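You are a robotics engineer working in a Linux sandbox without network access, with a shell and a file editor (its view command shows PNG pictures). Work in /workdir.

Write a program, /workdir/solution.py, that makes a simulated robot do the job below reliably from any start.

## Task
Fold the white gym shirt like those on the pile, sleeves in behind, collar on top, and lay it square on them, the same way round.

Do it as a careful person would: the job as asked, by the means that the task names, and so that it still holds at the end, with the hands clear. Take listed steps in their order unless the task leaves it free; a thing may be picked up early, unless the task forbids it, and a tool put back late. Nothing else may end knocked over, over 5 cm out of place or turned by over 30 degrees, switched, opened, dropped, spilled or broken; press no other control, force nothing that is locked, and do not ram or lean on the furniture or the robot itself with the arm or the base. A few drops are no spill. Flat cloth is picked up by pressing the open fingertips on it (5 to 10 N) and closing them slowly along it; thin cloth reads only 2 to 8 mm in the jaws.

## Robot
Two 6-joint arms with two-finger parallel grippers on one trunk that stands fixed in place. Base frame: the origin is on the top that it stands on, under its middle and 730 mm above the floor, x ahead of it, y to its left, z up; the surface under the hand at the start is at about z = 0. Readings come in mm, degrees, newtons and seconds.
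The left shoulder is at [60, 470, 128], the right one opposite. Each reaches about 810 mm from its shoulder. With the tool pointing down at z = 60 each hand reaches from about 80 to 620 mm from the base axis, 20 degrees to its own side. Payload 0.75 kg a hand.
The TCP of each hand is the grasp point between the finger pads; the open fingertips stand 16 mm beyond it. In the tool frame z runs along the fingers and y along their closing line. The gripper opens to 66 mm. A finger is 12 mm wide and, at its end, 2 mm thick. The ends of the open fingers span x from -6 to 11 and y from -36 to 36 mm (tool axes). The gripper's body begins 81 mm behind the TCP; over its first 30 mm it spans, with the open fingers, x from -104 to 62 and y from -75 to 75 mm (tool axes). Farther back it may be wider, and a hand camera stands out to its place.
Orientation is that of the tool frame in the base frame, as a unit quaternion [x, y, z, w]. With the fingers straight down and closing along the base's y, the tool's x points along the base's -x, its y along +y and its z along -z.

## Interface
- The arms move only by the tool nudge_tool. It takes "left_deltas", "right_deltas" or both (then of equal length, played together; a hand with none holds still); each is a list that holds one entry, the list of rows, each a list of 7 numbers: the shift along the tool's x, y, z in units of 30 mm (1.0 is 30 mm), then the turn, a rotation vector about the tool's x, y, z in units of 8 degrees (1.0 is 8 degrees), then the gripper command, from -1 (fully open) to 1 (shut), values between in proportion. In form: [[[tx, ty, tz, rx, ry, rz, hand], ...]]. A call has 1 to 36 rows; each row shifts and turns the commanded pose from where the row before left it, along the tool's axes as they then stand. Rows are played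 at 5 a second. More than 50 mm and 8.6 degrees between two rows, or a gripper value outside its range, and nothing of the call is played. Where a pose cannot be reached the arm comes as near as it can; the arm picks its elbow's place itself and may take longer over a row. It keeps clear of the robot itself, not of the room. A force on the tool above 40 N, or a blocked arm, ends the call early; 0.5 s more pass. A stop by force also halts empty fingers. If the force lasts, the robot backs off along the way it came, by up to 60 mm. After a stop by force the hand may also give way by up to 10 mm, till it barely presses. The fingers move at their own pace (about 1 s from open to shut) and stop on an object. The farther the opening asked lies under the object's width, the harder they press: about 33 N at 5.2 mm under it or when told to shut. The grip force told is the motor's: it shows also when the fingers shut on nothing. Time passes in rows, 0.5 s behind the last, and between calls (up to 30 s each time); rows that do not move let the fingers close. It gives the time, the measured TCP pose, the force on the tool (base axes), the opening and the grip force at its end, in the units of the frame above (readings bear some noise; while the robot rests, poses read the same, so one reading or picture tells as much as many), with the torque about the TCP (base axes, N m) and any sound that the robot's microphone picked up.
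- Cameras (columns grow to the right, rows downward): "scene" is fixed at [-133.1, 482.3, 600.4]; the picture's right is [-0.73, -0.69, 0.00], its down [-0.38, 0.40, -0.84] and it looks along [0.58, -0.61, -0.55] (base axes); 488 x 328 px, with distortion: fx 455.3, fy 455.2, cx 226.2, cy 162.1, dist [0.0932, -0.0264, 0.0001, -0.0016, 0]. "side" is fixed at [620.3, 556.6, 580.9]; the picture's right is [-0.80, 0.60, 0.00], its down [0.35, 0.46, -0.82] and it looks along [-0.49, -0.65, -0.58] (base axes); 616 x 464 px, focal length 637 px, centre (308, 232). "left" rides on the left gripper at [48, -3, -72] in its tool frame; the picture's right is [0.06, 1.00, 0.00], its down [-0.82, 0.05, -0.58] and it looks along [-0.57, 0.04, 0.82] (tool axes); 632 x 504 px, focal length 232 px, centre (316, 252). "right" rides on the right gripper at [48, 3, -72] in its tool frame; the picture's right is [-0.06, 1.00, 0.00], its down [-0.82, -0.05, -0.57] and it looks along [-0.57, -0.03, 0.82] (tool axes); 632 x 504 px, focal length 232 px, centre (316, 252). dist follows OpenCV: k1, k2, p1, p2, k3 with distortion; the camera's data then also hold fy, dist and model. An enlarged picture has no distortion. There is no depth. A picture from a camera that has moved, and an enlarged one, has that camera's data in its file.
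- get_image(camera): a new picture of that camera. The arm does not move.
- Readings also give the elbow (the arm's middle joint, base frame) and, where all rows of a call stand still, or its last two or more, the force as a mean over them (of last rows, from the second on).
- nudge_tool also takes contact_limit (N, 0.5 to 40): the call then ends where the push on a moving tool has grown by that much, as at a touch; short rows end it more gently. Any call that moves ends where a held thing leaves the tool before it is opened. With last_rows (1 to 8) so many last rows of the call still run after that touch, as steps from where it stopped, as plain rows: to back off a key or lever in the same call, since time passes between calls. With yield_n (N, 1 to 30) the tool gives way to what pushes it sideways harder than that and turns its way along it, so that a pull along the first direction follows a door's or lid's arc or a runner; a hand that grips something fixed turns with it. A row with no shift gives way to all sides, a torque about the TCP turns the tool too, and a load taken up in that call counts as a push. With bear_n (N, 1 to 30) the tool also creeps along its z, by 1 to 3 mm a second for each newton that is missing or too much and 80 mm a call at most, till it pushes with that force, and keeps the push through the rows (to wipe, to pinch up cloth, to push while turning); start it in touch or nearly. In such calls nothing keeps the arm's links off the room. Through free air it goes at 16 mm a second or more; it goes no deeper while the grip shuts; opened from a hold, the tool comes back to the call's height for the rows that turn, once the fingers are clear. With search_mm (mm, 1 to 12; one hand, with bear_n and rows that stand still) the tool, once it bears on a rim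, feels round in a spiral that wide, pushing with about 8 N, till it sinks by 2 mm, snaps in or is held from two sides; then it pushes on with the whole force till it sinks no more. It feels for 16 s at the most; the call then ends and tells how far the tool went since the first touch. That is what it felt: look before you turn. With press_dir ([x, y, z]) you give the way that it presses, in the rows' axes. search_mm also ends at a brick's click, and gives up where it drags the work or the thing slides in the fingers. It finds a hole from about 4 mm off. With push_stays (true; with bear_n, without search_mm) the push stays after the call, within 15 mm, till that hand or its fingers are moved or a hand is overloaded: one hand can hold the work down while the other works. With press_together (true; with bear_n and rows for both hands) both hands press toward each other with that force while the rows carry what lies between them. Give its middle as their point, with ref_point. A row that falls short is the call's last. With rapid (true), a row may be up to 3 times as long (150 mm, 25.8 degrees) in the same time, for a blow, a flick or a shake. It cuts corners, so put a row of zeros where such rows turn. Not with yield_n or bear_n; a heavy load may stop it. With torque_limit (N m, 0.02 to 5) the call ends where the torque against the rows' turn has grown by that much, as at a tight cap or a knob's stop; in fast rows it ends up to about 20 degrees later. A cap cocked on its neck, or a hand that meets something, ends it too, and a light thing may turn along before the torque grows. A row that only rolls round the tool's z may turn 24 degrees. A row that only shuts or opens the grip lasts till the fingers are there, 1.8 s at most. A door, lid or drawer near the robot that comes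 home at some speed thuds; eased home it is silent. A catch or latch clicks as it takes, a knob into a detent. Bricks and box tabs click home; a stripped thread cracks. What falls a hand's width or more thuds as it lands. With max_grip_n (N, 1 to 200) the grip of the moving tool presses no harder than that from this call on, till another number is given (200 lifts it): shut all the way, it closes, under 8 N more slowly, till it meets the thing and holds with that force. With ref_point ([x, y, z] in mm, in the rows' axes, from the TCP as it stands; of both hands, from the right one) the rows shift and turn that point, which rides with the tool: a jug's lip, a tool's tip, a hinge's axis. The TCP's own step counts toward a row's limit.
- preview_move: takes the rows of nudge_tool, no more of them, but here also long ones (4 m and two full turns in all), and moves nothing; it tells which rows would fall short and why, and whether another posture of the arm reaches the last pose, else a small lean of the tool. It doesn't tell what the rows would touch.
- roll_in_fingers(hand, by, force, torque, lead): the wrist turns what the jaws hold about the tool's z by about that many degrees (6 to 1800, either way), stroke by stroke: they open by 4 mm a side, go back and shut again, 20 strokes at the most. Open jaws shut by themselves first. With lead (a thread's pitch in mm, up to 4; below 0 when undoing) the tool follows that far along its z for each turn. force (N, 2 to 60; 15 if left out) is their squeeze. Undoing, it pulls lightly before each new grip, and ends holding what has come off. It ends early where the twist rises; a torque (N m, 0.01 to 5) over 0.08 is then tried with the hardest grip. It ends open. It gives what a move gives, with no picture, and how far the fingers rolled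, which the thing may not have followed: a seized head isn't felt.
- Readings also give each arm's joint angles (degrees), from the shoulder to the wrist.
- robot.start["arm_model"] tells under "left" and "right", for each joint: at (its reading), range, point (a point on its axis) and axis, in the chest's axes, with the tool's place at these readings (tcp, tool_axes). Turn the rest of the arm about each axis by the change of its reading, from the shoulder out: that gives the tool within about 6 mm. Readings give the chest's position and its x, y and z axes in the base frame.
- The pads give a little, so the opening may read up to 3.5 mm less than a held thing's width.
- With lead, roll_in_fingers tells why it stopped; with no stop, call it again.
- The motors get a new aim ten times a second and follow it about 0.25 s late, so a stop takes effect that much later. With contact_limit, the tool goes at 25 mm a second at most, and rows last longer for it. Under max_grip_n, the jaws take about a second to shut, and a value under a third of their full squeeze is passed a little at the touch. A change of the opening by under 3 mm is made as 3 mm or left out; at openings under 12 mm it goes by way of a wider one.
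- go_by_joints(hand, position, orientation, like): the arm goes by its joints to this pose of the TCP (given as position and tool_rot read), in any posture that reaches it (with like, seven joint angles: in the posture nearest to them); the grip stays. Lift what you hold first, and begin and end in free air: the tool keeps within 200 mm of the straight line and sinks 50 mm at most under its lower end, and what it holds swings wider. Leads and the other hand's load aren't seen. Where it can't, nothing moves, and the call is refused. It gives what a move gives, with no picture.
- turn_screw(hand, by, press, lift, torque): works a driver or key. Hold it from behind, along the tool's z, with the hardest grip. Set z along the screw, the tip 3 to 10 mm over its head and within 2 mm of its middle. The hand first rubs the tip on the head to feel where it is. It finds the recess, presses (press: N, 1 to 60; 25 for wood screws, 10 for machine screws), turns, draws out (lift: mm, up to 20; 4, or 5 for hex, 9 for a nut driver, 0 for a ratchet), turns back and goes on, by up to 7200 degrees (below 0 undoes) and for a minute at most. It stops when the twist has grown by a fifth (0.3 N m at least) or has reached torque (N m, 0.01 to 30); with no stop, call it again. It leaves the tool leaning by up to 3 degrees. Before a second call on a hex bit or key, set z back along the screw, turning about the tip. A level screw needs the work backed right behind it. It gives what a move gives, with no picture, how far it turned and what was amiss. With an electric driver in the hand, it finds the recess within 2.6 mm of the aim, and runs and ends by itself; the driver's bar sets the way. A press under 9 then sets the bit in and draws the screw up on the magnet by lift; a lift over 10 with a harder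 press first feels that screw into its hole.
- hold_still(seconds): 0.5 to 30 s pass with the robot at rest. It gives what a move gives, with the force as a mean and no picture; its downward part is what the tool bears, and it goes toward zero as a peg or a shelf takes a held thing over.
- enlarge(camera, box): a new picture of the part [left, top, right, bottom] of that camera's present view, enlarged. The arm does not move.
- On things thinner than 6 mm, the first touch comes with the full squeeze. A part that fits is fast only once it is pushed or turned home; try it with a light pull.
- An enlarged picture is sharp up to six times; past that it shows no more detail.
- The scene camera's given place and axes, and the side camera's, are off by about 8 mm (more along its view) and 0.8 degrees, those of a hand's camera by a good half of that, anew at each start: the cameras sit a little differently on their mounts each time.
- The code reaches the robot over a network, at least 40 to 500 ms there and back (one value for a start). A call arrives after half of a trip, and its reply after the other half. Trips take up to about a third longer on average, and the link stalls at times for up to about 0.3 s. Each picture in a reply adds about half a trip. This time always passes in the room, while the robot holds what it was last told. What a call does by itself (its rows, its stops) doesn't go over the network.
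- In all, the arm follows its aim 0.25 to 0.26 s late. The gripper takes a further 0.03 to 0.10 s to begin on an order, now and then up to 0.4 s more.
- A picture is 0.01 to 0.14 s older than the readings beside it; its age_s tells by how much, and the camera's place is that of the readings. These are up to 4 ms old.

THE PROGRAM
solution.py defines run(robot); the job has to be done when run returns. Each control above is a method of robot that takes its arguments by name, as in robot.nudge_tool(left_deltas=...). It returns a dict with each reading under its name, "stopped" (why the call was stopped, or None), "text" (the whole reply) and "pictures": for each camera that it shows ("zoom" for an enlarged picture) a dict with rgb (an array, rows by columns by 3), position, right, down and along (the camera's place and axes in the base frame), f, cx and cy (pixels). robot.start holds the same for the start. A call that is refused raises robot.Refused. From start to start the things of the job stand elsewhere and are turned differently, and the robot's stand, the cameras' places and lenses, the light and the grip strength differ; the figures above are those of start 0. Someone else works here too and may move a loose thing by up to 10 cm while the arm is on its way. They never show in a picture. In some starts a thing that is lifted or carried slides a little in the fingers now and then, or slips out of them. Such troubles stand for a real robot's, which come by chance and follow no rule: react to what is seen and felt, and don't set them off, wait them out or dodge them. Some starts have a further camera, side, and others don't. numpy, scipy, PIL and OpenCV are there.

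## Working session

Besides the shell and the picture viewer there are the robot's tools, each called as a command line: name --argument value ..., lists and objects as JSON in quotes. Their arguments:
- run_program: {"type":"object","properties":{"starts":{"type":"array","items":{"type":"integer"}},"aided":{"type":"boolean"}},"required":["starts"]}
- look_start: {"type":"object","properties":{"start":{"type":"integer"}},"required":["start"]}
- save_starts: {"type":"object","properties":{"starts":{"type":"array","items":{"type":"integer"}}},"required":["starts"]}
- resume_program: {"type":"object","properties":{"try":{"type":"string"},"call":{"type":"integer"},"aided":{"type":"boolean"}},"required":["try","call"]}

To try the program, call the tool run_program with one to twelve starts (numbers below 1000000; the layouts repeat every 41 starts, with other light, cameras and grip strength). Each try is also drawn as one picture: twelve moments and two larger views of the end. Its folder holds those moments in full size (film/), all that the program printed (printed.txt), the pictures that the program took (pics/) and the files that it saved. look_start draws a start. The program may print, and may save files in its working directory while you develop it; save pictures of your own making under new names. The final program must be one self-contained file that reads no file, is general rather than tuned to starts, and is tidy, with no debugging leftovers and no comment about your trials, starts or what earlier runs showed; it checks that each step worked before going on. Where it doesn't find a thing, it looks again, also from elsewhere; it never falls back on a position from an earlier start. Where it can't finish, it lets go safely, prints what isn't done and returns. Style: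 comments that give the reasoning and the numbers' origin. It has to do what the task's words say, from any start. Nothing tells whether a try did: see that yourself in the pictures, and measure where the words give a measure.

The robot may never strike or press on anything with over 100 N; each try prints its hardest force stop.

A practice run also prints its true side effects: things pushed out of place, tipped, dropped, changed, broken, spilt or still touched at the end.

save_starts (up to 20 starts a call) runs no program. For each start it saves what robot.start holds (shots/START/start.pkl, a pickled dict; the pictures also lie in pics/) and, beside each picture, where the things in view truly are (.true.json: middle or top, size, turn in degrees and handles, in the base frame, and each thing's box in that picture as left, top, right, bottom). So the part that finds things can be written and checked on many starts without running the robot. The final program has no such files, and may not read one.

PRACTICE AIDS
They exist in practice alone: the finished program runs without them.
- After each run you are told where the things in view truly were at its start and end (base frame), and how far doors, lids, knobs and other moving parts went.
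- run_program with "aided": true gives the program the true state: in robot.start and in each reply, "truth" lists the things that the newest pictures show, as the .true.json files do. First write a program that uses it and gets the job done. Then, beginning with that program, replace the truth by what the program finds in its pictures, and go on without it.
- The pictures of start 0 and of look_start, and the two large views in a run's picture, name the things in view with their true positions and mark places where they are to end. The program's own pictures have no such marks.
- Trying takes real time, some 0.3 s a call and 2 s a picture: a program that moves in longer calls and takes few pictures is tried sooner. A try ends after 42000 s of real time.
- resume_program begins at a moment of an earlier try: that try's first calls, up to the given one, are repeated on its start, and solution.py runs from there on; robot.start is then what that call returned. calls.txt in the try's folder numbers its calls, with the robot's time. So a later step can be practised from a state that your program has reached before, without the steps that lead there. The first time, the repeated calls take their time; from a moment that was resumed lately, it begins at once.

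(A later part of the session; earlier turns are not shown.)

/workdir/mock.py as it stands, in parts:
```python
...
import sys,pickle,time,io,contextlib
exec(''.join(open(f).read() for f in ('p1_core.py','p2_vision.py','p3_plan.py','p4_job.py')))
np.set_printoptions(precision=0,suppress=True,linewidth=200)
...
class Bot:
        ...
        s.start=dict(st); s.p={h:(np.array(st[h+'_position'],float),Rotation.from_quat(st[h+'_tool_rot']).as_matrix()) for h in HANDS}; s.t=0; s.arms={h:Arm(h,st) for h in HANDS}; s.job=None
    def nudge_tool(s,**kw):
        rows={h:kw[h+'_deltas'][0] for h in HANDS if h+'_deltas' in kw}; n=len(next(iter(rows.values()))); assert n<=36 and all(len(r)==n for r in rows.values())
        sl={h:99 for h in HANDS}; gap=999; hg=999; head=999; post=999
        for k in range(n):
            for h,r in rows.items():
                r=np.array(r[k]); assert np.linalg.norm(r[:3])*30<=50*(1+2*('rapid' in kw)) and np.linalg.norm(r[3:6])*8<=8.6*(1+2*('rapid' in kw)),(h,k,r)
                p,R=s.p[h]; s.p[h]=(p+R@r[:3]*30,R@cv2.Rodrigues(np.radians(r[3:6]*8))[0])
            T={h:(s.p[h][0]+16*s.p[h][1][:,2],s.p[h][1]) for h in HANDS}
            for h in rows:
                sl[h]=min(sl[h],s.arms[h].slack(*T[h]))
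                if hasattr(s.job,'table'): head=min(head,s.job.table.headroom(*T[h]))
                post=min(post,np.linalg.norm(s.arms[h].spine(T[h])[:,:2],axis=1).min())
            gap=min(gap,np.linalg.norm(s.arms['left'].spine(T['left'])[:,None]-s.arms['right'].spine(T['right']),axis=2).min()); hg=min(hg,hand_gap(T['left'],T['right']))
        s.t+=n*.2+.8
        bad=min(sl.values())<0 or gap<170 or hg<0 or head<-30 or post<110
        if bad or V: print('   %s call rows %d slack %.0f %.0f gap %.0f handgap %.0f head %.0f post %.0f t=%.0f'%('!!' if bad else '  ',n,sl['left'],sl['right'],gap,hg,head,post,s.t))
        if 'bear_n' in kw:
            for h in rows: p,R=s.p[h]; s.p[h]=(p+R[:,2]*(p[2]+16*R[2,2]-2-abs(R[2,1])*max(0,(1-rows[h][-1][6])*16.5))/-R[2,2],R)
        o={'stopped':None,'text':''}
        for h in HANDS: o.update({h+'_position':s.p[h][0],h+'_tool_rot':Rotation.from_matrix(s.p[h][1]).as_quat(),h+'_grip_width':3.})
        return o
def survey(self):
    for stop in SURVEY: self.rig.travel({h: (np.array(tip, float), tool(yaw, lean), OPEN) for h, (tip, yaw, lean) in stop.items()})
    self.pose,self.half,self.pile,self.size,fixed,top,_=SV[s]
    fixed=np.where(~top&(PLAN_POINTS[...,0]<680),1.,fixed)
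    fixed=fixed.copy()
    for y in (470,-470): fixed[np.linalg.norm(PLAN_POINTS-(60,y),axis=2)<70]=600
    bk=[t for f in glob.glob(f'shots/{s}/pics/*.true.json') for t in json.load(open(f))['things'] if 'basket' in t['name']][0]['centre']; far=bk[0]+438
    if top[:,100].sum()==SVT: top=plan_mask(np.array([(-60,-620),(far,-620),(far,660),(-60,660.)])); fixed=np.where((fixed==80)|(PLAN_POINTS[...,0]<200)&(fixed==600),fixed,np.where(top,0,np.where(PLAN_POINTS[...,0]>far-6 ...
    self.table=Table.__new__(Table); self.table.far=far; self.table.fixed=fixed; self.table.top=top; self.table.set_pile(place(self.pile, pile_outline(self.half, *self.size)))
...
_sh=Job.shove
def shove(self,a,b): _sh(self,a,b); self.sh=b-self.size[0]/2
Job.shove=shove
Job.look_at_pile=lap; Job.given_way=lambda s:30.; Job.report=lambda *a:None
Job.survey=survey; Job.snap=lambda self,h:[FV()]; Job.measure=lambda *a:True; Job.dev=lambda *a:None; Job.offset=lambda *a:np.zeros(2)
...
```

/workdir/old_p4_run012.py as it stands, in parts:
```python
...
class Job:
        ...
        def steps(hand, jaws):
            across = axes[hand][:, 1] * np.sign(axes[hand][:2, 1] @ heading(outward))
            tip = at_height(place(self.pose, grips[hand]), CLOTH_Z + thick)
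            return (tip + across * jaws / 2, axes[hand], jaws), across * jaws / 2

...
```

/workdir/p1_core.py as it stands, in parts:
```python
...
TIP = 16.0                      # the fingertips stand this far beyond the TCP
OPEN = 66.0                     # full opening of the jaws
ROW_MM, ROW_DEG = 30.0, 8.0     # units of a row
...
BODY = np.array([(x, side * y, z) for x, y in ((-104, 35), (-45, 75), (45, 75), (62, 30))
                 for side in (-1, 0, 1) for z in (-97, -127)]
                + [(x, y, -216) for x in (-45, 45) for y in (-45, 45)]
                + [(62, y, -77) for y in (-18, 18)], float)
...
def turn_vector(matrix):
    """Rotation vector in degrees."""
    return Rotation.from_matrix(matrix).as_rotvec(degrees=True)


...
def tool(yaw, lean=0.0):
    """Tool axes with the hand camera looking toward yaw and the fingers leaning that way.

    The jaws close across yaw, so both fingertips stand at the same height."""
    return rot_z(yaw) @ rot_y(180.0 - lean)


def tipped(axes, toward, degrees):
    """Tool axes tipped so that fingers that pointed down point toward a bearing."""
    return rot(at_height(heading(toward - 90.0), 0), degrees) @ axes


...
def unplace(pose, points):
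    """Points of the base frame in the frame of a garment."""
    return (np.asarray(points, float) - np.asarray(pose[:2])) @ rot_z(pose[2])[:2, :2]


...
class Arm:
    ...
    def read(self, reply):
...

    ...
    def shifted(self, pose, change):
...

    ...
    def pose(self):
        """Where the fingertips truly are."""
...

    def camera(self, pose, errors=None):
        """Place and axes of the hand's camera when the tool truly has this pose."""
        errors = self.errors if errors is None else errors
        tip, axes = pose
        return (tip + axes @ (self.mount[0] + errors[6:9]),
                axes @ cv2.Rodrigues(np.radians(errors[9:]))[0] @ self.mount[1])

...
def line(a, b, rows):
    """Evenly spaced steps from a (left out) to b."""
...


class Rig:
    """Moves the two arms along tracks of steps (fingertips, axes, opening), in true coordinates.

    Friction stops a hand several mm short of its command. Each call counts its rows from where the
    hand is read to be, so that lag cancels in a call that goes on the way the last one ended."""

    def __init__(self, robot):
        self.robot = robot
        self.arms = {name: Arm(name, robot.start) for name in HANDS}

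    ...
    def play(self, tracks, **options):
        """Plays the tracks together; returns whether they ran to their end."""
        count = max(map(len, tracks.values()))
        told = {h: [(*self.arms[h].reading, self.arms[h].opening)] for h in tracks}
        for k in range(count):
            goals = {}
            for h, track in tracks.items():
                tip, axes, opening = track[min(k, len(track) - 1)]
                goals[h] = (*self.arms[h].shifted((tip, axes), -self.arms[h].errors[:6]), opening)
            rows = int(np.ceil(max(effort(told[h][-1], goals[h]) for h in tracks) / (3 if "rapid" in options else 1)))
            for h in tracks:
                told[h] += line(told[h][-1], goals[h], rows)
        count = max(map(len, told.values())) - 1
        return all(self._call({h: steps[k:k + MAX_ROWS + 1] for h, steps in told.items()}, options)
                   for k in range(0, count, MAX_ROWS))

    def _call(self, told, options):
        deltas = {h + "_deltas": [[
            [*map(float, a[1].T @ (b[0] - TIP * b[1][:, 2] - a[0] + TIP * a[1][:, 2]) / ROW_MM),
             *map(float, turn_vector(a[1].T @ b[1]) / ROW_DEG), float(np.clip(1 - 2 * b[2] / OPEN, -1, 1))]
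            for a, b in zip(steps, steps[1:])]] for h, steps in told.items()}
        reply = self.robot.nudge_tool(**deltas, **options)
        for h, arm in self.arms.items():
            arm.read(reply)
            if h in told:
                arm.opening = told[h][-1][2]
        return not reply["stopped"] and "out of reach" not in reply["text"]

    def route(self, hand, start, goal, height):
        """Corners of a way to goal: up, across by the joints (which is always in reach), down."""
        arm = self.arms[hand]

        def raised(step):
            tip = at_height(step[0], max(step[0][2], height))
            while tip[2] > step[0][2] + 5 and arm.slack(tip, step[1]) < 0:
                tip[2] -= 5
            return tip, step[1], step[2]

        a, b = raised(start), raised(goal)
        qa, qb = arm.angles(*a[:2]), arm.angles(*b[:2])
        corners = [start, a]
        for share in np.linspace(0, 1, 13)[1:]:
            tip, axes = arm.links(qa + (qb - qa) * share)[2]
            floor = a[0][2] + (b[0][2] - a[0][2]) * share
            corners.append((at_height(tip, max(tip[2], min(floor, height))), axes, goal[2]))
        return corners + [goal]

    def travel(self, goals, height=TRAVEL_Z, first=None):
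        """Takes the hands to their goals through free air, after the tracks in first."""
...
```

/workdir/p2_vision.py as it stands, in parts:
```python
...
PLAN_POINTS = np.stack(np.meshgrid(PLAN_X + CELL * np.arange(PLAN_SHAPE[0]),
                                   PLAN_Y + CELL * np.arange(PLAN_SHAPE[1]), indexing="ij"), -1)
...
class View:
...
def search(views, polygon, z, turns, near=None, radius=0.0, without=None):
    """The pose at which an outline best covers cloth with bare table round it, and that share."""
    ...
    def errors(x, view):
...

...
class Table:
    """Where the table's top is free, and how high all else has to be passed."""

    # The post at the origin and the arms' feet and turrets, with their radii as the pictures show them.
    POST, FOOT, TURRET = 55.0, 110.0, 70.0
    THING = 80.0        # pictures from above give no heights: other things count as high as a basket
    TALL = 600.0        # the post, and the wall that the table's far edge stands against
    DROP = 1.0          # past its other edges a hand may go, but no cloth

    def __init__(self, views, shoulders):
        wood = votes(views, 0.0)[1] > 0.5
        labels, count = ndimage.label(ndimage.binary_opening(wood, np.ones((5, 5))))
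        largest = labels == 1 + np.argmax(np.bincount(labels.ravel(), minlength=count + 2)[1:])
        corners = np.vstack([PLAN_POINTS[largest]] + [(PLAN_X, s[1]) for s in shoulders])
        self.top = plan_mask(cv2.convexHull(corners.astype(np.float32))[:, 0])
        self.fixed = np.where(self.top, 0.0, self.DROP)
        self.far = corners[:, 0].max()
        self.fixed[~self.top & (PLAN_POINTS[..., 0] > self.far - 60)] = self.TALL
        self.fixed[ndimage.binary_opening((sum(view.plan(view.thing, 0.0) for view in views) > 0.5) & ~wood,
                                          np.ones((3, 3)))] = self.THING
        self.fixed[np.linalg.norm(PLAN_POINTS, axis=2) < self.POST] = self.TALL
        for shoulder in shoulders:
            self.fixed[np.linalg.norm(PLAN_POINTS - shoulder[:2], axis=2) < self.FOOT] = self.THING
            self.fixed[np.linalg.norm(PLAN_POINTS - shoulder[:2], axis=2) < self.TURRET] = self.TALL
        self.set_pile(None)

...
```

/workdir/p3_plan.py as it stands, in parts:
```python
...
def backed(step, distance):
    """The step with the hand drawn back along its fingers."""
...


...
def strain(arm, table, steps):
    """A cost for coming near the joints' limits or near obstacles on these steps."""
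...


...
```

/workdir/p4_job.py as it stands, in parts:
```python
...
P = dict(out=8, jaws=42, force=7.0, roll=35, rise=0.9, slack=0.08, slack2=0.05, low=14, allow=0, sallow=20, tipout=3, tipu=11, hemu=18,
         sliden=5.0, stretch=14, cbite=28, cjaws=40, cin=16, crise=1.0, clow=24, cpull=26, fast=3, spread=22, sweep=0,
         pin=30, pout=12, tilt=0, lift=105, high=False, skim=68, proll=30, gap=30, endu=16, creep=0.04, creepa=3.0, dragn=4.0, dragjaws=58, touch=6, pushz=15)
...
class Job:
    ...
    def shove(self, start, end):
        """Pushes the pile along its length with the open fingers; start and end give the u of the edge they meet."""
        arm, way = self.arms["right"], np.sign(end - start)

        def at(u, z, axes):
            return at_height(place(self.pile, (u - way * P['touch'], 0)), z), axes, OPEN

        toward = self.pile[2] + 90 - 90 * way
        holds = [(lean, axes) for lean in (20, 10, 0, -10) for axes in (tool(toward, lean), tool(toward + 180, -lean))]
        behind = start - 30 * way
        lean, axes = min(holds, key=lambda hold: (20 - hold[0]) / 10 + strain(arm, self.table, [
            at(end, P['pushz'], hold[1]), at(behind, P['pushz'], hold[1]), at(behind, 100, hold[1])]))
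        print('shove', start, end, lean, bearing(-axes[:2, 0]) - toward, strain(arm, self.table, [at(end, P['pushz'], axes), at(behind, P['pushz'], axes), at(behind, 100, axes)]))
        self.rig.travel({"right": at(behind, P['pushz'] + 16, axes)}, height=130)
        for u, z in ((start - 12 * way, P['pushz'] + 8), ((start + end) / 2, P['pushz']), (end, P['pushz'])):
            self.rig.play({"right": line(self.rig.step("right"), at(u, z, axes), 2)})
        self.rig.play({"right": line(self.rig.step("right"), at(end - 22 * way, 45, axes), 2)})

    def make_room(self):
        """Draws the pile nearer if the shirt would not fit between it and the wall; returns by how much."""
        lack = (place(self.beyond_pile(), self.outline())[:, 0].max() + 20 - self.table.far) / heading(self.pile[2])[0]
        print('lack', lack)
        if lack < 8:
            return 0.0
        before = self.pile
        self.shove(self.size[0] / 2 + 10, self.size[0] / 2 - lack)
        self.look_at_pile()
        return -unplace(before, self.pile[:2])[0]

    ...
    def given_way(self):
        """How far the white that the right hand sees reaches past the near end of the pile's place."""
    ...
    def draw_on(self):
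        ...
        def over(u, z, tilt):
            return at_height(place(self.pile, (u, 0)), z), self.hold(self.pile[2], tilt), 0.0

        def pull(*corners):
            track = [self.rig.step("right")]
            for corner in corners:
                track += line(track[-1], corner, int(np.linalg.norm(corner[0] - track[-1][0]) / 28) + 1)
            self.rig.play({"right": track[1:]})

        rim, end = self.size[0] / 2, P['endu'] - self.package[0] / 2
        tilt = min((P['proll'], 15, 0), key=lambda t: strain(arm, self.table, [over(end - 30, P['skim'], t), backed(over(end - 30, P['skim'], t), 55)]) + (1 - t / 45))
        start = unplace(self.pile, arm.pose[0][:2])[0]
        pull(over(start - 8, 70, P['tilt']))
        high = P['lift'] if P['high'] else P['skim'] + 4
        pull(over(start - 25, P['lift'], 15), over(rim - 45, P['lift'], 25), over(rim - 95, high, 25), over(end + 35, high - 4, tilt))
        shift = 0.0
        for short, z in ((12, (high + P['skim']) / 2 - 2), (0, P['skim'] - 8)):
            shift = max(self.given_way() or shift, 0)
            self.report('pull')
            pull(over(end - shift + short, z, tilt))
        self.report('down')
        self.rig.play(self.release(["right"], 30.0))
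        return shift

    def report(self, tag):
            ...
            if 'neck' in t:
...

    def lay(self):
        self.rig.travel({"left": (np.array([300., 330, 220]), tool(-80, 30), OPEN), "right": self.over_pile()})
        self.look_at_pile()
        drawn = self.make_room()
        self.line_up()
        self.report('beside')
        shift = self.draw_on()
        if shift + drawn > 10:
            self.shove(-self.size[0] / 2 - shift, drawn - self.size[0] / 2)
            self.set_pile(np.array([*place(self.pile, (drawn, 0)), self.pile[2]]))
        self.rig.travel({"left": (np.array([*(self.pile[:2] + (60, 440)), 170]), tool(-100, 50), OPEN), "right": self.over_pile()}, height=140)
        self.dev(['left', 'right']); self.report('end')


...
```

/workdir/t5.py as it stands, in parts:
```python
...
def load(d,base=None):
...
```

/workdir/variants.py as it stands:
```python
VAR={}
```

```bash
cd /workdir && cat > t6.py <<'EOF'
import re,numpy as np
exec(open('p1_core.py').read())
T={}
for l in open('runs/021_start0/log.txt'):
    az,z,yaw,tilt=map(int,l.split('|')[0].split())
    m=re.search(r'\(row (\d+): (.*?); short by ([\d.]+)',l)
    r=280-10*(int(m[1])-1)+float(m[3]) if m else 0
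    T[az,z,yaw,tilt]=(r,m[2] if m else '')
print(set(v[1] for v in T.values()))
for az in (0,60):
  for z in (15,60):
    print('az',az,'z',z)
    for yaw in (0,45,90,135,-90):
        out=[]
        for tilt in (-20,-10,0,15,30):
            r=T[az,z,yaw,tilt][0]
            b=np.array([r,0,z])+BODY@tipped(tool(yaw),0,tilt).T
            d=np.hypot(b[:,0],b[:,1]); k=d.argmin()
            out.append('%4.0f (%3.0f,z%3.0f)'%(r,d[k],b[k,2]))
        print('  yaw %4d'%yaw,*out)
EOF
python3 t6.py; python3 - <<'EOF'
import pickle,glob,json,numpy as np
for n in range(40):
    th={}
    for f in glob.glob(f'/workdir/shots/{n}/pics/*.true.json'):
        for t in json.load(open(f))['things']: th[(t['name'],tuple(t['centre']))]=t
    p=max((t for t in th.values() if t['name'].startswith('folded')),key=lambda t:t['centre'][2])
    a=np.radians(p['yaw']+90); c=np.array(p['centre'][:2]); e=c-112*np.array([np.cos(a),np.sin(a)])-(60,-470)
    print(n,c,round(p['yaw']+90),'r %.0f az-turn %.0f'%(np.hypot(*e),np.degrees(np.arctan2(e[1],e[0]))-p['yaw']-90),end=' | ' if n%2==0 else '\n')
EOF
```

```text
{"the arm would meet the robot's body"}
az 0 z 15
  yaw    0  114 ( 84,z109)  124 ( 78,z102)  137 ( 75,z112)  180 ( 87,z122)  211 ( 78,z180)
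  yaw   45  140 ( 96,z135)  155 ( 91,z125)  170 ( 88,z112)  184 ( 67,z207)  218 ( 55,z170)
  yaw   90  147 (119,z132)  158 (111,z124)  169 (104,z112)  205 (109,z118)  229 ( 94,z180)
  yaw  135  144 ( 98,z140)  159 ( 93,z128)  172 ( 88,z142)  193 ( 76,z207)  244 ( 81,z170)
  yaw  -90  147 (119,z132)  158 (111,z124)  169 (104,z112)  207 (111,z118)  229 ( 94,z180)
az 0 z 60
  yaw    0  118 ( 88,z154)  118 ( 73,z147)  123 ( 61,z157)  131 ( 38,z167)  157 ( 40,z139)
  yaw   45  136 ( 92,z180)  143 ( 79,z170)  148 ( 67,z157)  162 ( 45,z252)  187 ( 24,z215)
  yaw   90  143 (115,z177)  147 (101,z169)  156 ( 93,z157)  170 ( 79,z163)  193 ( 64,z225)
  yaw  135  136 ( 91,z185)  143 ( 79,z170)  150 ( 69,z157)  166 ( 49,z252)  192 ( 29,z215)
  yaw  -90  142 (114,z177)  146 (100,z169)  154 ( 91,z157)  170 ( 79,z163)  192 ( 64,z225)
az 60 z 15
  yaw    0  115 ( 85,z109)  122 ( 76,z102)  135 ( 73,z112)  163 ( 70,z122)  215 ( 82,z180)
  yaw   45  129 ( 85,z135)  144 ( 80,z125)  159 ( 77,z142)  178 ( 61,z207)  207 ( 44,z170)
  yaw   90  149 (120,z132)  159 (111,z124)  170 (105,z112)  200 (105,z118)  232 ( 96,z180)
  yaw  135  145 ( 99,z140)  159 ( 93,z128)  172 ( 88,z142)  189 ( 72,z207)  239 ( 76,z170)
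  yaw  -90  149 (120,z132)  159 (111,z124)  170 (105,z112)  205 (109,z118)  232 ( 96,z180)
az 60 z 60
  yaw    0  119 ( 89,z154)  119 ( 74,z147)  122 ( 60,z157)  128 ( 35,z167)  155 ( 38,z139)
  yaw   45  131 ( 87,z180)  135 ( 71,z170)  139 ( 58,z157)  152 ( 35,z252)  178 ( 15,z215)
  yaw   90  145 (117,z177)  149 (102,z169)  155 ( 92,z157)  169 ( 78,z163)  192 ( 64,z225)
  yaw  135  136 ( 91,z185)  142 ( 78,z170)  150 ( 69,z157)  164 ( 47,z252)  189 ( 26,z215)
  yaw  -90  144 (116,z177)  147 (101,z169)  154 ( 91,z157)  169 ( 78,z163)  192 ( 64,z225)
0 [ 324. -340.] -3 r 204 az-turn 45 | 1 [ 399. -407.] 15 r 233 az-turn -7
2 [ 218. -269.] -2 r 210 az-turn 79 | 3 [ 328. -445.] -8 r 162 az-turn 22
4 [ 276. -285.] -8 r 226 az-turn 70 | 5 [ 331. -371.] -6 r 194 az-turn 41
6 [ 395. -409.] 14 r 229 az-turn -5 | 7 [ 291. -322.] -25 r 234 az-turn 81
8 [ 275. -315.] 17 r 163 az-turn 32 | 9 [ 370. -293.] -6 r 274 az-turn 50
10 [ 238. -241.] -19 r 275 az-turn 94 | 11 [ 178. -245.] -4 r 233 az-turn 92
12 [ 259. -235.] 8 r 236 az-turn 60 | 13 [ 295. -388.] -8 r 158 az-turn 46
14 [ 246. -242.] 23 r 202 az-turn 43 | 15 [ 331. -289.] 16 r 222 az-turn 27
16 [ 279. -260.] 13 r 215 az-turn 46 | 17 [ 139. -260.] -8 r 228 az-turn 106
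18 [ 363. -354.] 4 r 220 az-turn 25 | 19 [ 211. -263.] -14 r 238 az-turn 94
20 [ 274. -377.] 11 r 126 az-turn 24 | 21 [ 298. -245.] -10 r 276 az-turn 72
22 [ 310. -362.] 2 r 173 az-turn 35 | 23 [ 322. -308.] -28 r 270 az-turn 81
24 [ 435. -301.] -12 r 328 az-turn 48 | 25 [ 321. -415.] -18 r 179 az-turn 48
26 [ 398. -356.] -9 r 263 az-turn 39 | 27 [ 315. -386.] 10 r 158 az-turn 14
28 [ 211. -249.] 13 r 200 az-turn 65 | 29 [ 401. -396.] 28 r 243 az-turn -23
30 [ 337. -442.] -22 r 187 az-turn 44 | 31 [ 396. -267.] -18 r 330 az-turn 64
32 [ 168. -194.] -30 r 332 az-turn 118 | 33 [ 288. -297.] 9 r 195 az-turn 44
34 [ 211. -167.] 22 r 265 az-turn 58 | 35 [ 386. -349.] 7 r 240 az-turn 20
36 [ 210. -239.] 28 r 186 az-turn 46 | 37 [ 191. -239.] -8 r 247 az-turn 93
38 [ 287. -295.] -5 r 218 az-turn 63 | 39 [ 321. -321.] -2 r 214 az-turn 48
```

```bash
cd /workdir && for s in 14 28 36 17 34; do echo "== $s"; head -1 runs/020_start$s/log.txt; grep -nE "^R |PINCH|given|r tip" runs/020_start$s/log.txt | awk -F: '/R beside shirt/{p=1} p' | sed -e 's/corners/c/' -e 's/rot \[[^]]*\]//' -e 's/  */ /g' | cut -c1-170 | grep -v "pile 10.0" | head -34; done
```

```text
== 14
  #1 nudge_tool rows=8 {} t=2.2 (+2.2) wall=5
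209:R beside shirt c [254. -0.] 12.0 c [[348, 105, 14], [153, 96, 21], [152, -90, 9], [370, -80, 9]] top 33.0 neck [366. 10.] 2.0
210:R beside pile 31.0 [3. 3.] turn 1.0
213: r tip [ 365.3 -201.9 84.7] err [ 2.7 -2.9 15.2] F [-0.3 0.7 3.1] w 52.1
217: r tip [ 389.7 -185.9 33.3] err [ 2.9 6.3 12.8] F [-3.8 -4.3 18. ] w 50.8
219: r tip [ 389.1 -186.2 28.1] err [-0.6 -0.3 -5.3] F [-0.7 -2. 10. ] w 51.1
221: r tip [ 388.8 -186.4 26.3] err [-0.2 -0.2 -1.8] F [-2. -3.4 12. ] w 51.1
223: r tip [ 388.7 -186.4 25.7] err [-0.1 0.1 -0.6] F [-1.8 -1.9 12.4] w 51.1
225: r tip [ 388.9 -186.3 25.4] err [ 0.2 0.1 -0.3] F [-0.7 -1.4 12.5] w 51.1
227: r tip [ 407.9 -180.4 2.1] err [ -2.5 -2.3 -11.7] F [-6.1 -2.8 6.3] w 4.7
228:PINCH 0 51.627006931180595 {'right': 4.7}
231: r tip [ 406.7 -183.6 51.9] err [ -1.1 -3.1 -20.3] F [-0.6 -1.2 -4.8] w 2.8
235: r tip [ 186.3 -268.5 75.4] err [6.1 3. 7.4] F [ 1.1 6.1 -1.3] w 2.8
237:given 80 [1.8 2.9 3.9]
238:R pull shirt c [ 43. -13.] 56.0 c [[148, 76, 58], [-45, 88, 52], [-67, -82, 57], [138, -109, 47]] top 85.0 neck [141. -21.] 31.0
239:R pull pile 31.0 [3. 3.] turn 1.0
242: r tip [ 164.4 -276.9 69. ] err [0.8 1.3 1. ] F [ 0.5 5.7 -1. ] w 2.8
244:given 76 [2.8 3.9 4.9]
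245:R pull shirt c [ 20. -14.] 55.0 c [[126, 73, 60], [-67, 90, 51], [-89, -84, 56], [115, -111, 49]] top 78.0 neck [120. -23.] 38.0
246:R pull pile 31.0 [3. 3.] turn 1.0
249: r tip [ 151. -280. 62.1] err [-2.5 2.4 2.1] F [1.7 1. 2.1] w 2.8
251:R down shirt c [ 8. -13.] 55.0 c [[114, 73, 61], [-77, 91, 49], [-101, -84, 55], [102, -112, 53]] top 77.0 neck [115. -24.] 43.0
252:R down pile 31.0 [3. 3.] turn 1.0
255: r tip [ 123.9 -297.5 99.8] err [ 2. -4.7 -7.3] F [ 0.4 1.3 -4.5] w 29.8
257: r tip [ 238. -237.4 290.6] err [-2.1 -0.9 0.7] F [-3.3 -4.1 -5.2] w 65.7
259:R end shirt c [ 9. -13.] 54.0 c [[114, 74, 60], [-77, 91, 48], [-100, -83, 54], [103, -112, 51]] top 77.0 neck [115. -24.] 43.0
260:R end pile 31.0 [3. 3.] turn 1.0
== 28
  #1 nudge_tool rows=8 {} t=2.4 (+2.4) wall=5
209:R beside shirt c [245. -6.] 12.0 c [[358, 81, 6], [145, 90, 15], [145, -96, 12], [359, -94, 13]] top 35.0 neck [364. -7.] 2.0
210:R beside pile 31.0 [-4. 1.] turn 0.4
213: r tip [ 342.2 -227.5 79.5] err [ 0.2 -0.4 9.7] F [ 1. -0.1 3.5] w 51.7
217: r tip [ 365. -217.6 33.1] err [ 0.7 5.7 12.3] F [-4.3 -3.8 22.1] w 50.2
219: r tip [ 363.9 -218.3 27.2] err [-1.1 -0.5 -5.8] F [-2.6 -2.3 12. ] w 50.8
221: r tip [ 364. -218.3 26.8] err [ 0.1 -0. -0.4] F [-1.6 -2. 12.1] w 50.8
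223: r tip [ 364. -218.4 26.7] err [-0. -0.1 -0.1] F [-1. -1.4 13. ] w 50.8
225: r tip [ 363.9 -218.6 26.7] err [-0.1 -0.2 -0. ] F [-1.3 -0.9 12.3] w 50.8
227: r tip [ 383.7 -218.7 2.5] err [ -2.6 -5.2 -12.4] F [-5.1 -3.1 5.9] w 4.6
228:PINCH 0 51.627006931180595 {'right': 4.6}
231: r tip [ 381.7 -221.1 54.4] err [ -2. -2.4 -17.9] F [ 0.2 0.1 -4.1] w 4.4
235: r tip [ 152.1 -257.8 74.9] err [5. 6.8 6.7] F [0.6 4.1 0. ] w 4.3
237:given 88 [14.5 15.4 16. ]
238:R pull shirt c [36. 4.] 54.0 c [[138, 93, 33], [-61, 97, 61], [-60, -80, 44], [136, -89, 42]] top 83.0 neck [136. -2.] 17.0
239:R pull pile 31.0 [-15. 2.] turn -0.6
242: r tip [ 117.7 -272.2 68.3] err [ 0.2 -1. 0.2] F [-0.2 3.6 0. ] w 4.3
244:given 83 [15.3 16.9 17.7]
245:R pull shirt c [1. 1.] 55.0 c [[104, 96, 55], [-100, 92, 62], [-90, -88, 43], [108, -88, 59]] top 83.0 neck [109. -0.] 33.0
246:R pull pile 31.0 [-15. 2.] turn -0.6
249: r tip [ 108.1 -274.7 63.4] err [ 1.5 -0.7 3.2] F [0.1 1.3 3.6] w 4.3
251:R down shirt c [-7. 1.] 54.0 c [[80, 109, 46], [-108, 93, 61], [-99, -89, 43], [100, -89, 63]] top 83.0 neck [104. 0.] 37.0
252:R down pile 31.0 [-15. 2.] turn -0.6
255: r tip [ 78.9 -286.9 100.4] err [ 1.2 -4.7 -7.8] F [ 0.6 0.2 -4.6] w 30.4
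257: r tip [ 35.4 -282.8 53.5] err [-5.9 5.7 9.4] F [0. 0.4 2.5] w 65.6
259: r tip [ 65.8 -282.4 35.8] err [ 0.1 0.7 -2.1] F [-1.1 -0.2 3.6] w 65.6
261: r tip [ 87.5 -278.7 31. ] err [-1. -0.9 0.9] F [-0.8 0.7 3. ] w 65.6
263: r tip [ 97.6 -276.3 29.3] err [ 0.7 -0.2 -0.7] F [-0.6 -2.1 2.8] w 65.6
265:R pushed shirt c [0. 2.] 54.0 c [[105, 94, 57], [-101, 93, 61], [-93, -86, 43], [106, -92, 62]] top 82.0 neck [111. -2.] 37.0
266:R pushed pile 31.0 [-7. 2.] turn -0.6
269: r tip [ 73.3 -286.2 38.1] err [ 5.6 -3.5 -6.7] F [ 0.5 0.8 -5.5] w 65.6
271: r tip [ 208.7 -242.5 291.7] err [-4.1 -2.5 1.9] F [-3.4 -3.8 -5. ] w 65.6
273:R end shirt c [0. 2.] 54.0 c [[105, 94, 57], [-101, 93, 61], [-93, -86, 43], [106, -92, 62]] top 82.0 neck [111. -2.] 37.0
274:R end pile 31.0 [-7. 2.] turn -0.6
== 36
  #1 nudge_tool rows=9 {} t=2.6 (+2.6) wall=6
218:R beside shirt c [245. 3.] 12.0 c [[348, 96, 3], [148, 98, 9], [142, -87, 12], [352, -85, 7]] top 34.0 neck [359. 7.] 6.0
219:R beside pile 31.0 [-3. 2.] turn 0.2
222: r tip [ 329.9 -175.8 80.8] err [ 2.6 -0.2 11.1] F [ 0.5 -0.1 2.8] w 52.1
226: r tip [ 355. -167. 34.8] err [ 0.7 6.5 14. ] F [-3.8 -2.2 18.3] w 50.7
228: r tip [ 354.4 -167.8 29.4] err [-0.6 -0.8 -5.4] F [-0.6 2.5 10.1] w 51.2
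230: r tip [ 354.2 -168.7 27.5] err [-0.2 -0.9 -1.8] F [-1.9 -1.1 11.2] w 51.0
232: r tip [ 354.5 -168.7 27.2] err [ 0.3 -0. -0.3] F [-2.8 -0.6 11.2] w 51.2
234: r tip [ 354.7 -168.7 27.1] err [ 0.2 -0. -0.1] F [-2.9 -1.1 12.4] w 51.2
236: r tip [ 374.4 -162.7 6.6] err [-1. -4.2 -8.7] F [-5.3 -3. 8.6] w 4.8
237:PINCH 0 51.627006931180595 {'right': 4.8}
240: r tip [ 372.2 -166.1 53.7] err [ -2.2 -3.6 -22.7] F [ 0. -0.3 -4.4] w 4.5
244: r tip [ 160.1 -267. 75.2] err [6.7 3.9 7. ] F [ 2.2 4.9 -1.1] w 4.5
246:given 58 [14.4 15.4 16.3]
247:R pull shirt c [33. 6.] 54.0 c [[128, 92, 35], [-55, 101, 65], [-67, -76, 49], [129, -84, 52]] top 85.0 neck [126. -2.] 24.0
248:R pull pile 31.0 [-20. 2.] turn 1.2
251: r tip [ 126.7 -285.1 68.9] err [ 0. -0. 0.9] F [ 2.3 4.3 -0.7] w 4.5
253:given 66 [15.2 16.7 17.8]
254:R pull shirt c [-5. 6.] 55.0 c [[96, 99, 49], [-93, 100, 65], [-103, -79, 47], [88, -93, 48]] top 79.0 neck [96. -1.] 58.0
255:R pull pile 31.0 [-20. 2.] turn 1.2
258: r tip [ 114.7 -291.8 60.1] err [-2. -1.4 0.1] F [2.1 4.4 0. ] w 4.5
260:R down shirt c [-16. 5.] 54.0 c [[84, 99, 52], [-105, 100, 64], [-112, -81, 44], [77, -92, 51]] top 78.0 neck [83. -1.] 59.0
261:R down pile 31.0 [-20. 2.] turn 1.2
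264: r tip [ 102.8 -301.4 108.6] err [ 0.5 -3.2 -4.6] F [ 1.4 1.2 -3. ] w 30.5
266: r tip [ 58.2 -320.3 111.3] err [ 0.3 1.5 67.2] F [ 0.2 1.7 -4.1] w 66.1
268: r tip [ 77.9 -304.9 47.5] err [-1.7 5. 9.4] F [-0.6 0. 2.5] w 66.1
270: r tip [ 100.1 -299.6 28. ] err [-0.2 -0.6 -2. ] F [-3.9 -4.7 7.9] w 65.8
272: r tip [ 107.6 -299.2 27.1] err [-0.1 -4.1 -2.8] F [-2.1 -4. 0.9] w 66.1
274:R pushed shirt c [-5. 2.] 54.0 c [[96, 96, 51], [-95, 96, 65], [-103, -84, 45], [87, -97, 50]] top 78.0 neck [95. -5.] 59.0
275:R pushed pile 31.0 [-9. -2.] turn 0.2
278: r tip [ 84. -307.9 41.3] err [ 2.8 1.1 -3.6] F [ 0.4 3.1 -3.4] w 66.1
280: r tip [ 205.8 -232.5 293.4] err [-3.3 -2.2 3.4] F [-2.1 -2.4 -4.3] w 66.1
282:R end shirt c [-5. 2.] 54.0 c [[96, 96, 52], [-94, 96, 65], [-103, -84, 44], [88, -97, 50]] top 78.0 neck [95. -5.] 60.0
283:R end pile 31.0 [-9. -2.] turn 0.2
== 17
  #1 nudge_tool rows=10 {} t=2.8 (+2.8) wall=7
209:R beside shirt c [247. -2.] 12.0 c [[152, 89, 28], [152, -91, 34], [361, -87, 16], [349, 91, 4]] top 38.0 neck [363. -0.] 2.0
210:R beside pile 31.0 [-2. -1.] turn 0.5
213: r tip [ 269.9 -279.5 76. ] err [-1.3 -1.9 6.4] F [0.1 0.5 3.1] w 51.9
217: r tip [ 297.8 -284.5 30.9] err [ 6.1 7.8 10.4] F [-0.6 0.7 23.1] w 50.7
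219: r tip [ 296.3 -284.9 25.9] err [-1.4 -0.5 -5.1] F [ 2. 4.6 12.7] w 51.1
221: r tip [ 296. -285.6 24.9] err [-0.4 -0.7 -1. ] F [-0.5 3. 12.9] w 51.5
223: r tip [ 295.6 -285.8 24.4] err [-0.3 -0.2 -0.5] F [ 0.4 4. 12.9] w 51.1
225: r tip [ 295.5 -286.2 23.8] err [-0.1 -0.4 -0.6] F [ 1.9 4.3 13.5] w 51.1
227: r tip [ 314.8 -297.8 4.5] err [-3.2 -7.4 -7.6] F [-4.9 -1.5 9.6] w 2.0
228:PINCH 0 51.627006931180595 {'right': 2.0}
231: r tip [ 312.5 -299.8 60.5] err [ -2.3 -1.9 -14. ] F [-0.1 -0.7 -4.4] w 2.0
235: r tip [ 79.3 -247.2 73.4] err [6.9 1.7 5.4] F [ 3.5 -4.6 -0.6] w 2.0
237:given 89 [21.5 22.8 24. ]
238:R pull shirt c [40. 15.] 53.0 c [[-62, 96, 60], [-45, -79, 65], [135, -72, 49], [124, 112, 7]] top 84.0 neck [129. 16.] 27.0
239:R pull pile 31.0 [-23. -3.] turn 2.5
242: r tip [ 35.5 -243.8 70.5] err [ 0.5 -0.5 2.4] F [ 2.9 -4.4 -0.2] w 2.0
244:given 84 [38. 40.6 43.1]
245:R pull shirt c [-2. 16.] 55.0 c [[-108, 93, 55], [-85, -82, 65], [96, -68, 62], [82, 113, 14]] top 81.0 neck [89. 19.] 37.0
246:R pull pile 31.0 [-40. -7.] turn 5.5
249: r tip [ 7.3 -239.3 59.3] err [-0.1 -0.2 -0.7] F [ 4.6 -5. -1.3] w 2.0
251:R down shirt c [-29. 15.] 55.0 c [[-134, 94, 51], [-112, -81, 63], [77, -67, 45], [65, 115, 33]] top 81.0 neck [70. 21.] 51.0
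252:R down pile 31.0 [-40. -7.] turn 5.5
255: r tip [ -24.4 -233.9 97.9] err [-0.2 1. -6.2] F [ 2.5 -2. -2.8] w 30.0
257: r tip [ -63.1 -227.6 53.9] err [-5.5 1.7 9.9] F [-0.4 1.2 2.1] w 65.5
259: r tip [ -32.7 -232.1 34. ] err [ 0.1 1. -4. ] F [-2.3 1.7 1.2] w 65.5
261: r tip [ 1.2 -238.9 25.7] err [-0.9 -0.6 -4.3] F [-4.7 4.8 -1.5] w 65.5
263: r tip [ 23.4 -241.1 30.4] err [1.2 0.2 0.4] F [-4.1 4.4 -0.7] w 65.5
265:R pushed shirt c [10. 17.] 54.0 c [[-88, 105, 49], [-84, -72, 62], [105, -77, 44], [112, 106, 31]] top 79.0 neck [107. 11.] 52.0
266:R pushed pile 31.0 [-4. -5.] turn -0.5
269: r tip [ -1.9 -240.6 45.4] err [ 5.6 -3.7 0.4] F [ 2.1 -1.9 -1.7] w 65.5
271: r tip [ 140.7 -246.4 285.3] err [-1.8 2.8 -4.7] F [ 0. 0.7 -3.8] w 65.5
273:R end shirt c [10. 16.] 54.0 c [[-88, 105, 49], [-84, -72, 62], [106, -78, 44], [112, 106, 31]] top 79.0 neck [107. 11.] 52.0
274:R end pile 31.0 [-4. -5.] turn -0.5
== 34
  #1 nudge_tool rows=10 {} t=2.7 (+2.7) wall=6
218:R beside shirt c [249. 4.] 11.0 c [[335, 128, 2], [154, 105, 9], [156, -97, 16], [359, -89, 17]] top 34.0 neck [367. 5.] 2.0
219:R beside pile 31.0 [2. 4.] turn 1.4
222: r tip [ 330.1 -126.1 84.8] err [ 0.6 -1.4 15. ] F [0. 0. 2.7] w 51.9
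226: r tip [ 353.2 -112. 41. ] err [ 0.7 4.1 20.3] F [-5.5 -7.9 23.8] w 51.1
228: r tip [ 353.5 -111.6 37.4] err [ 0.3 0.3 -3.6] F [ 2.3 1.1 12.4] w 50.7
230: r tip [ 353.4 -111.8 37. ] err [-0.1 -0.2 -0.4] F [ 1.4 0.5 12.1] w 50.7
232: r tip [ 353. -112.3 36.8] err [-0.4 -0.4 -0.2] F [ 2.2 1.8 12.6] w 50.7
234: r tip [ 352.8 -112.6 36.6] err [-0.2 -0.3 -0.2] F [ 3.1 1.4 11.5] w 50.7
236: r tip [ 365.3 -112.8 8.8] err [ -9.2 -8.4 -16.1] F [-3.9 -4.9 1.7] w 0.0
237:PINCH 0 51.627006931180595 {'right': 0.0}
239: r tip [ 347.6 -117.8 42. ] err [ 3.1 2.5 -11.6] F [ 4.5 4.9 -1.9] w 0.0
241: r tip [ 332.5 -123.5 69.9] err [-0.3 -0.1 0.3] F [ 3.3 5.4 -1.9] w 60.1
245: r tip [ 354.6 -112.7 43.2] err [-0.7 2. 22.6] F [-4.7 -4.8 12.9] w 59.3
247: r tip [ 355.7 -112.8 37.5] err [ 1.1 -0.1 -5.7] F [-3.5 -3. 8.7] w 59.7
249: r tip [ 357.5 -112. 33.9] err [ 1.9 0.7 -3.5] F [-1.9 -2.7 10.1] w 59.7
251: r tip [ 359.2 -111.3 31.7] err [ 1.7 0.6 -2.2] F [-3.1 -3.1 11.5] w 59.3
253: r tip [ 360.1 -110.7 30.6] err [ 0.9 0.6 -1.1] F [-3. -3.5 10.9] w 59.3
255: r tip [ 384.2 -103.3 7.4] err [-0.6 -2.1 -9.6] F [-4.4 -5.4 5.1] w 2.0
256:PINCH 1 51.627006931180595 {'right': 2.0}
259: r tip [ 382.5 -107.5 54.4] err [ -1.7 -4.2 -23.1] F [-0.8 0.6 -3.9] w 2.0
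263: r tip [ 152.1 -189.6 74.2] err [5.1 5. 6. ] F [-0.6 5.8 -1.6] w 2.0
265:given 34 [25.5 25.7 25.9]
266:R pull shirt c [50. 6.] 52.0 c [[133, 116, 3], [-42, 100, 65], [-37, -91, 50], [142, -80, 11]] top 84.0 neck [151. 7.] 9.0
267:R pull pile 31.0 [-23. 8.] turn -1.6
270: r tip [ 108.8 -208.1 70.5] err [-0.3 0.9 2.4] F [-0.9 5.7 -1.3] w 2.0
272:given 79 [26.9 27.9 28.3]
273:R pull shirt c [3. 4.] 56.0 c [[99, 112, 30], [-90, 99, 65], [-83, -93, 49], [104, -83, 34]] top 100.0 neck [110. 5.] 33.0
274:R pull pile 31.0 [-24. 8.] turn -1.6
277: r tip [ 98.6 -213.5 64.5] err [ 0.8 -0.1 4.4] F [0.2 3. 1.8] w 2.0
279:R down shirt c [-7. 4.] 56.0 c [[90, 113, 38], [-100, 97, 65], [-92, -95, 49], [95, -83, 37]] top 101.0 neck [100. 6.] 36.0
280:R down pile 31.0 [-24. 8.] turn -1.6
283: r tip [ 71. -229.4 99.1] err [ 1.9 -4.5 -10.4] F [ 0. 0.6 -3.8] w 30.0
285: r tip [ 31.7 -231.6 57.8] err [-3.2 5.6 13.7] F [ 0.1 -0.1 3.3] w 65.9
287: r tip [ 55.9 -228.7 36. ] err [-2.2 -0.5 -2. ] F [-0.1 -0.5 3.2] w 65.9
```

```bash
cd /workdir && python3 - <<'EOF'
import re
s=open('p1_core.py').read()
s=s.replace('''class Rig:
    """Moves''','''def rows_of(steps):
    """The rows that lead from each step to the next, as nudge_tool takes them."""
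    return [[[*map(float, a[1].T @ (b[0] - TIP * b[1][:, 2] - a[0] + TIP * a[1][:, 2]) / ROW_MM),
              *map(float, turn_vector(a[1].T @ b[1]) / ROW_DEG), float(np.clip(1 - 2 * b[2] / OPEN, -1, 1))]
             for a, b in zip(steps, steps[1:])]]


class Rig:
    """Moves''')
a=s.index('        deltas = {h + "_deltas": [['); b=s.index('        for h, arm in self.arms.items():\n            arm.read(reply)')
s=s[:a]+'        reply = self.robot.nudge_tool(**{h + "_deltas": rows_of(steps) for h, steps in told.items()}, **options)\n'+s[b:]
s=s.replace('''            goals = {}
            for h, track in tracks.items():
                tip, axes, opening = track[min(k, len(track) - 1)]
                goals[h] = (*self.arms[h].shifted((tip, axes), -self.arms[h].errors[:6]), opening)
''','''            goals = {h: self.arms[h].as_read(track[min(k, len(track) - 1)]) for h, track in tracks.items()}
''')
s=s.replace('''    def camera(self, pose, errors=None):''','''    def as_read(self, step):
        """What the readings will say when the hand truly stands at a step."""
        return (*self.shifted(step[:2], -self.errors[:6]), step[2])

    def camera(self, pose, errors=None):''')
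s=s.replace('''    def route(self, hand, start, goal, height):''','''    def allows(self, hand, steps):
        """Whether a hand can go through these steps without meeting the robot's own body."""
        arm = self.arms[hand]
        rows = rows_of([(*arm.reading, arm.opening)] + [arm.as_read(step) for step in steps])
        return "fall short" not in self.robot.preview_move(**{hand + "_deltas": rows})["text"]

    def route(self, hand, start, goal, height):''')
open('p1_core.py','w').write(s)

s=open('p2_vision.py').read()
s=s.replace('''    # The post at the origin and the arms' feet and turrets, with their radii as the pictures show them.
    POST, FOOT, TURRET = 55.0, 110.0, 70.0''','''    # The post at the origin and the arms' feet, with their radii as the pictures show them.
    POST, FOOT = 55.0, 110.0''')
s=s.replace("            self.fixed[np.linalg.norm(PLAN_POINTS - shoulder[:2], axis=2) < self.TURRET] = self.TALL\n","")
open('p2_vision.py','w').write(s)

s=open('p4_job.py').read()
a=s.index('        holds = [(lean, axes) for lean'); b=s.index('    def make_room')
s=s[:a]+'''        for run_up, lean, flip in product((30, 16), (20, 10, 0, -10), (1, -1)):
            axes = tool(toward + 90 - 90 * flip, lean * flip)
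            behind, track = at(start - run_up * way, P['pushz'] + 16, axes), [
                at(start - 0.4 * run_up * way, P['pushz'] + 8, axes), at((start + end) / 2, P['pushz'], axes),
                at(end, P['pushz'], axes), at(end - 18 * way, 60, axes)]
            route = self.rig.route("right", self.rig.step("right"), at(start - (run_up + 6) * way, P['pushz'] + 10, axes), 130)
            if strain(arm, self.table, [behind] + track) < 2 and self.rig.allows("right", route[1:] + track):
                print('shove', start, end, run_up, lean, flip)
                self.rig.travel({"right": behind}, height=130)
                for step in track:
                    self.rig.play({"right": line(self.rig.step("right"), step, 2)})
                return True
        print('no shove')
        return False

'''+s[b:]
a=s.index("        rim, end = self.size[0] / 2, P['endu']"); b=s.index("        self.report('down')")
s=s[:a]+'''        def nearest(u, z):
            """Close to the arm's own foot the hand has to stand more upright, or else stop short."""
            for tilt, short in [(t, 0) for t in (P['proll'], 15, 0)] + [(-12, s) for s in range(0, 41, 8)]:
                tried = over(u + short - 6, z - 4, tilt)
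                if strain(arm, self.table, [tried]) < 2 and self.rig.allows("right", [tried, backed(tried, 45)]):
                    break
            print('nearest', u, tilt, short)
            return u + short, tilt

        rim, end = self.size[0] / 2, P['endu'] - self.package[0] / 2
        start = unplace(self.pile, arm.pose[0][:2])[0]
        pull(over(start - 8, 70, P['tilt']))
        high = P['lift'] if P['high'] else P['skim'] + 4
        u, tilt = nearest(end - 15, P['skim'])
        pull(over(start - 25, P['lift'], 15), over(rim - 45, P['lift'], 25), over(rim - 95, high, 25), over(end + 35, high - 4, tilt))
        shift = 0.0
        for short, z in ((12, (high + P['skim']) / 2 - 2), (0, P['skim'] - 8)):
            shift = max(self.given_way() or shift, 0)
            self.report('pull')
            u, tilt = nearest(end - shift, P['skim'] - 8)
            pull(over(max(u, end - shift + short), z, tilt))
'''+s[b:]
s=s.replace('''        if shift + drawn > 10:
            self.shove(-self.size[0] / 2 - shift, drawn - self.size[0] / 2)
''','''        if shift + drawn > 10 and self.shove(-self.size[0] / 2 - shift, drawn - self.size[0] / 2):
''')
open('p4_job.py','w').write(s)

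s=open('mock.py').read()
s=s.replace("    for y in (470,-470): fixed[np.linalg.norm(PLAN_POINTS-(60,y),axis=2)<70]=600\n","")
s=s.replace("    def nudge_tool(s,**kw):","""    def preview_move(s,right_deltas):
        p,R=s.p['right']; bad=False; assert len(right_deltas[0])<=36
        for r in right_deltas[0]:
            r=np.array(r); p,R=(p+R@r[:3]*30,R@cv2.Rodrigues(np.radians(r[3:6]*8))[0]); t=p+16*R[:,2]
            o=t[:2]-(60,-470); d=np.linalg.norm(o); o=o/d; tilt=np.degrees(np.arcsin(R[:2,2]@o)); rad=min(abs(R[:2,1]@o)*1.3,1)
            lim=np.interp(t[2],(15,60),[rad*np.interp(tilt,(-20,-10,0,15,30),a)+(1-rad)*np.interp(tilt,(-20,-10,0,15,30),b) for a,b in (((147,158,169,205,229),(114,124,137,175,213)),((143,147,156,170,193),(118,118,123,131,157)))])
            bad|=d<lim
        s.t+=.3
        return {'text':'fall short' if bad else 'ok'}
    def nudge_tool(s,**kw):""")
s=s.replace("def shove(self,a,b): _sh(self,a,b); self.sh=b-self.size[0]/2","def shove(self,a,b): r=_sh(self,a,b); self.sh=b-self.size[0]/2; return r")
s=s.replace("Job.given_way=lambda s:30.","Job.given_way=lambda s:15.")
open('mock.py','w').write(s)
EOF
timeout 560 python3 mock.py > v/mock.txt 2>&1; grep -E "^==|!!|shove|nearest|Not|Error|Trace" v/mock.txt | sed -e 's/\([0-9]\.[0-9]\)[0-9]*/\1/g' -e 's/nearest/n/' | tr '\n' '|' | sed 's/==/\n==/g'
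```

```text
== 0|n -112.0 30 0|n -112.0 30 0|n -112.0 30 0|shove -125.5 -110.5 30 0 1|
== 1|shove 120.2 67.5 30 20 -1|n -111.7 15 0|n -111.7 15 0|n -111.7 15 0|shove -125.2 -67.5 30 -10 1|
== 2|n -112.0 30 0|n -112.0 30 0|n -112.0 30 0|shove -125.5 -110.5 30 20 1|
== 3|n -112.1 -12 0|n -112.1 -12 0|n -112.1 -12 0|no shove|
== 4|n -112.0 30 0|n -112.0 30 0|n -112.0 30 0|shove -125.5 -110.5 30 20 1|
== 5|n -112.0 30 0|n -112.0 30 0|n -112.0 30 0|shove -125.5 -110.5 16 -10 1|
== 6|shove 120.5 76.0 30 20 -1|n -112.0 15 0|n -112.0 15 0|n -112.0 15 0|shove -125.5 -76.0 30 -10 1|
== 7|n -112.0 30 0|n -112.0 30 0|n -112.0 30 0|shove -125.5 -110.5 30 20 1|
== 8|n -112.0 0 0|n -112.0 0 0|n -112.0 0 0|no shove|
== 9|   !! call rows 10 slack 22 -2 gap 375 handgap 211 head 999 post 274 t=3|shove 120.5 100.4 30 20 1|n -112.0 30 0|n -112.0 30 0|n -112.0 30 0|shove -125.5 -100.4 30 20 1|
== 10|n -112.2 30 0|n -112.2 30 0|n -112.2 30 0|shove -125.7 -110.7 30 20 1|
== 11|n -112.0 30 0|n -112.0 30 0|n -112.0 30 0|shove -125.5 -110.5 30 20 1|
== 12|n -111.6 30 0|n -111.6 30 0|n -111.6 30 0|shove -125.1 -110.1 30 20 1|
== 13|n -112.0 0 0|n -112.0 0 0|n -112.0 0 0|no shove|
== 14|n -111.5 30 0|n -111.5 30 0|n -111.5 30 0|shove -125.0 -110.0 30 -10 1|
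== 15|   !! call rows 10 slack 22 -4 gap 302 handgap 144 head 999 post 320 t=3|n -112.0 30 0|n -112.0 30 0|n -112.0 30 0|shove -125.5 -110.5 30 0 1|
== 16|n -112.0 30 0|n -112.0 30 0|n -112.0 30 0|shove -125.5 -110.5 30 10 1|
== 17|n -111.8 30 0|n -111.8 30 0|n -111.8 30 0|shove -125.3 -110.3 30 20 1|
== 18|n -112.0 30 0|n -112.0 15 0|n -112.0 15 0|shove -125.5 -110.5 30 0 1|
== 19|n -112.0 30 0|n -112.0 30 0|n -112.0 30 0|shove -125.5 -110.5 30 20 1|
== 20|n -112.0 -12 32|n -112.0 -12 32|n -112.0 -12 32|no shove|
== 21|   !! call rows 12 slack 29 19 gap 281 handgap 97 head 100 post 109 t=22|n -112.0 30 0|n -112.0 30 0|n -112.0 30 0|shove -125.5 -110.5 30 20 1|
== 22|n -112.0 0 0|n -112.0 0 0|n -112.0 0 0|no shove|
== 23|n -112.0 30 0|n -112.0 30 0|n -112.0 30 0|shove -125.5 -110.5 30 20 1|
== 24|shove 122.0 86.3 30 10 1|n -113.5 30 0|n -113.5 30 0|n -113.5 30 0|shove -127.0 -86.3 30 20 1|
== 25|n -112.0 30 0|n -112.0 30 0|n -112.0 30 0|no shove|
== 26|n -112.2 30 0|n -112.2 30 0|n -112.2 30 0|shove -125.7 -110.7 30 20 1|
== 27|n -112.0 -12 0|n -112.0 -12 0|n -112.0 -12 0|no shove|
== 28|n -112.0 30 0|n -112.0 30 0|n -112.0 30 0|shove -125.5 -110.5 30 10 1|
== 29|n -112.3 30 0|n -112.3 30 0|n -112.3 30 0|shove -125.8 -110.8 30 10 1|
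== 30|n -112.0 30 0|n -112.0 30 0|n -112.0 30 0|no shove|
== 31|n -112.0 30 0|n -112.0 30 0|n -112.0 30 0|shove -125.5 -110.5 30 20 1|
== 32|n -112.4 0 0|n -112.4 0 0|n -112.4 0 0|no shove|
== 33|n -112.0 30 0|n -112.0 30 0|n -112.0 30 0|shove -125.5 -110.5 16 0 1|
== 34|   !! call rows 10 slack 18 -1 gap 404 handgap 250 head 999 post 321 t=3|n -111.6 30 0|n -111.6 30 0|n -111.6 30 0|shove -125.1 -110.1 30 20 1|
== 35|n -112.0 30 0|n -112.0 30 0|n -112.0 30 0|shove -125.5 -110.5 30 10 1|
== 36|n -111.0 30 0|n -111.0 30 0|n -111.0 30 0|shove -124.5 -109.5 16 -10 1|
== 37|n -112.0 30 0|n -112.0 30 0|n -112.0 30 0|shove -125.5 -110.5 30 20 1|
== 38|n -112.0 30 0|n -112.0 30 0|n -112.0 30 0|shove -125.5 -110.5 30 10 1|
== 39|n -112.0 30 0|n -112.0 30 0|n -112.0 30 0|shove -125.5 -110.5 30 10 1|
```

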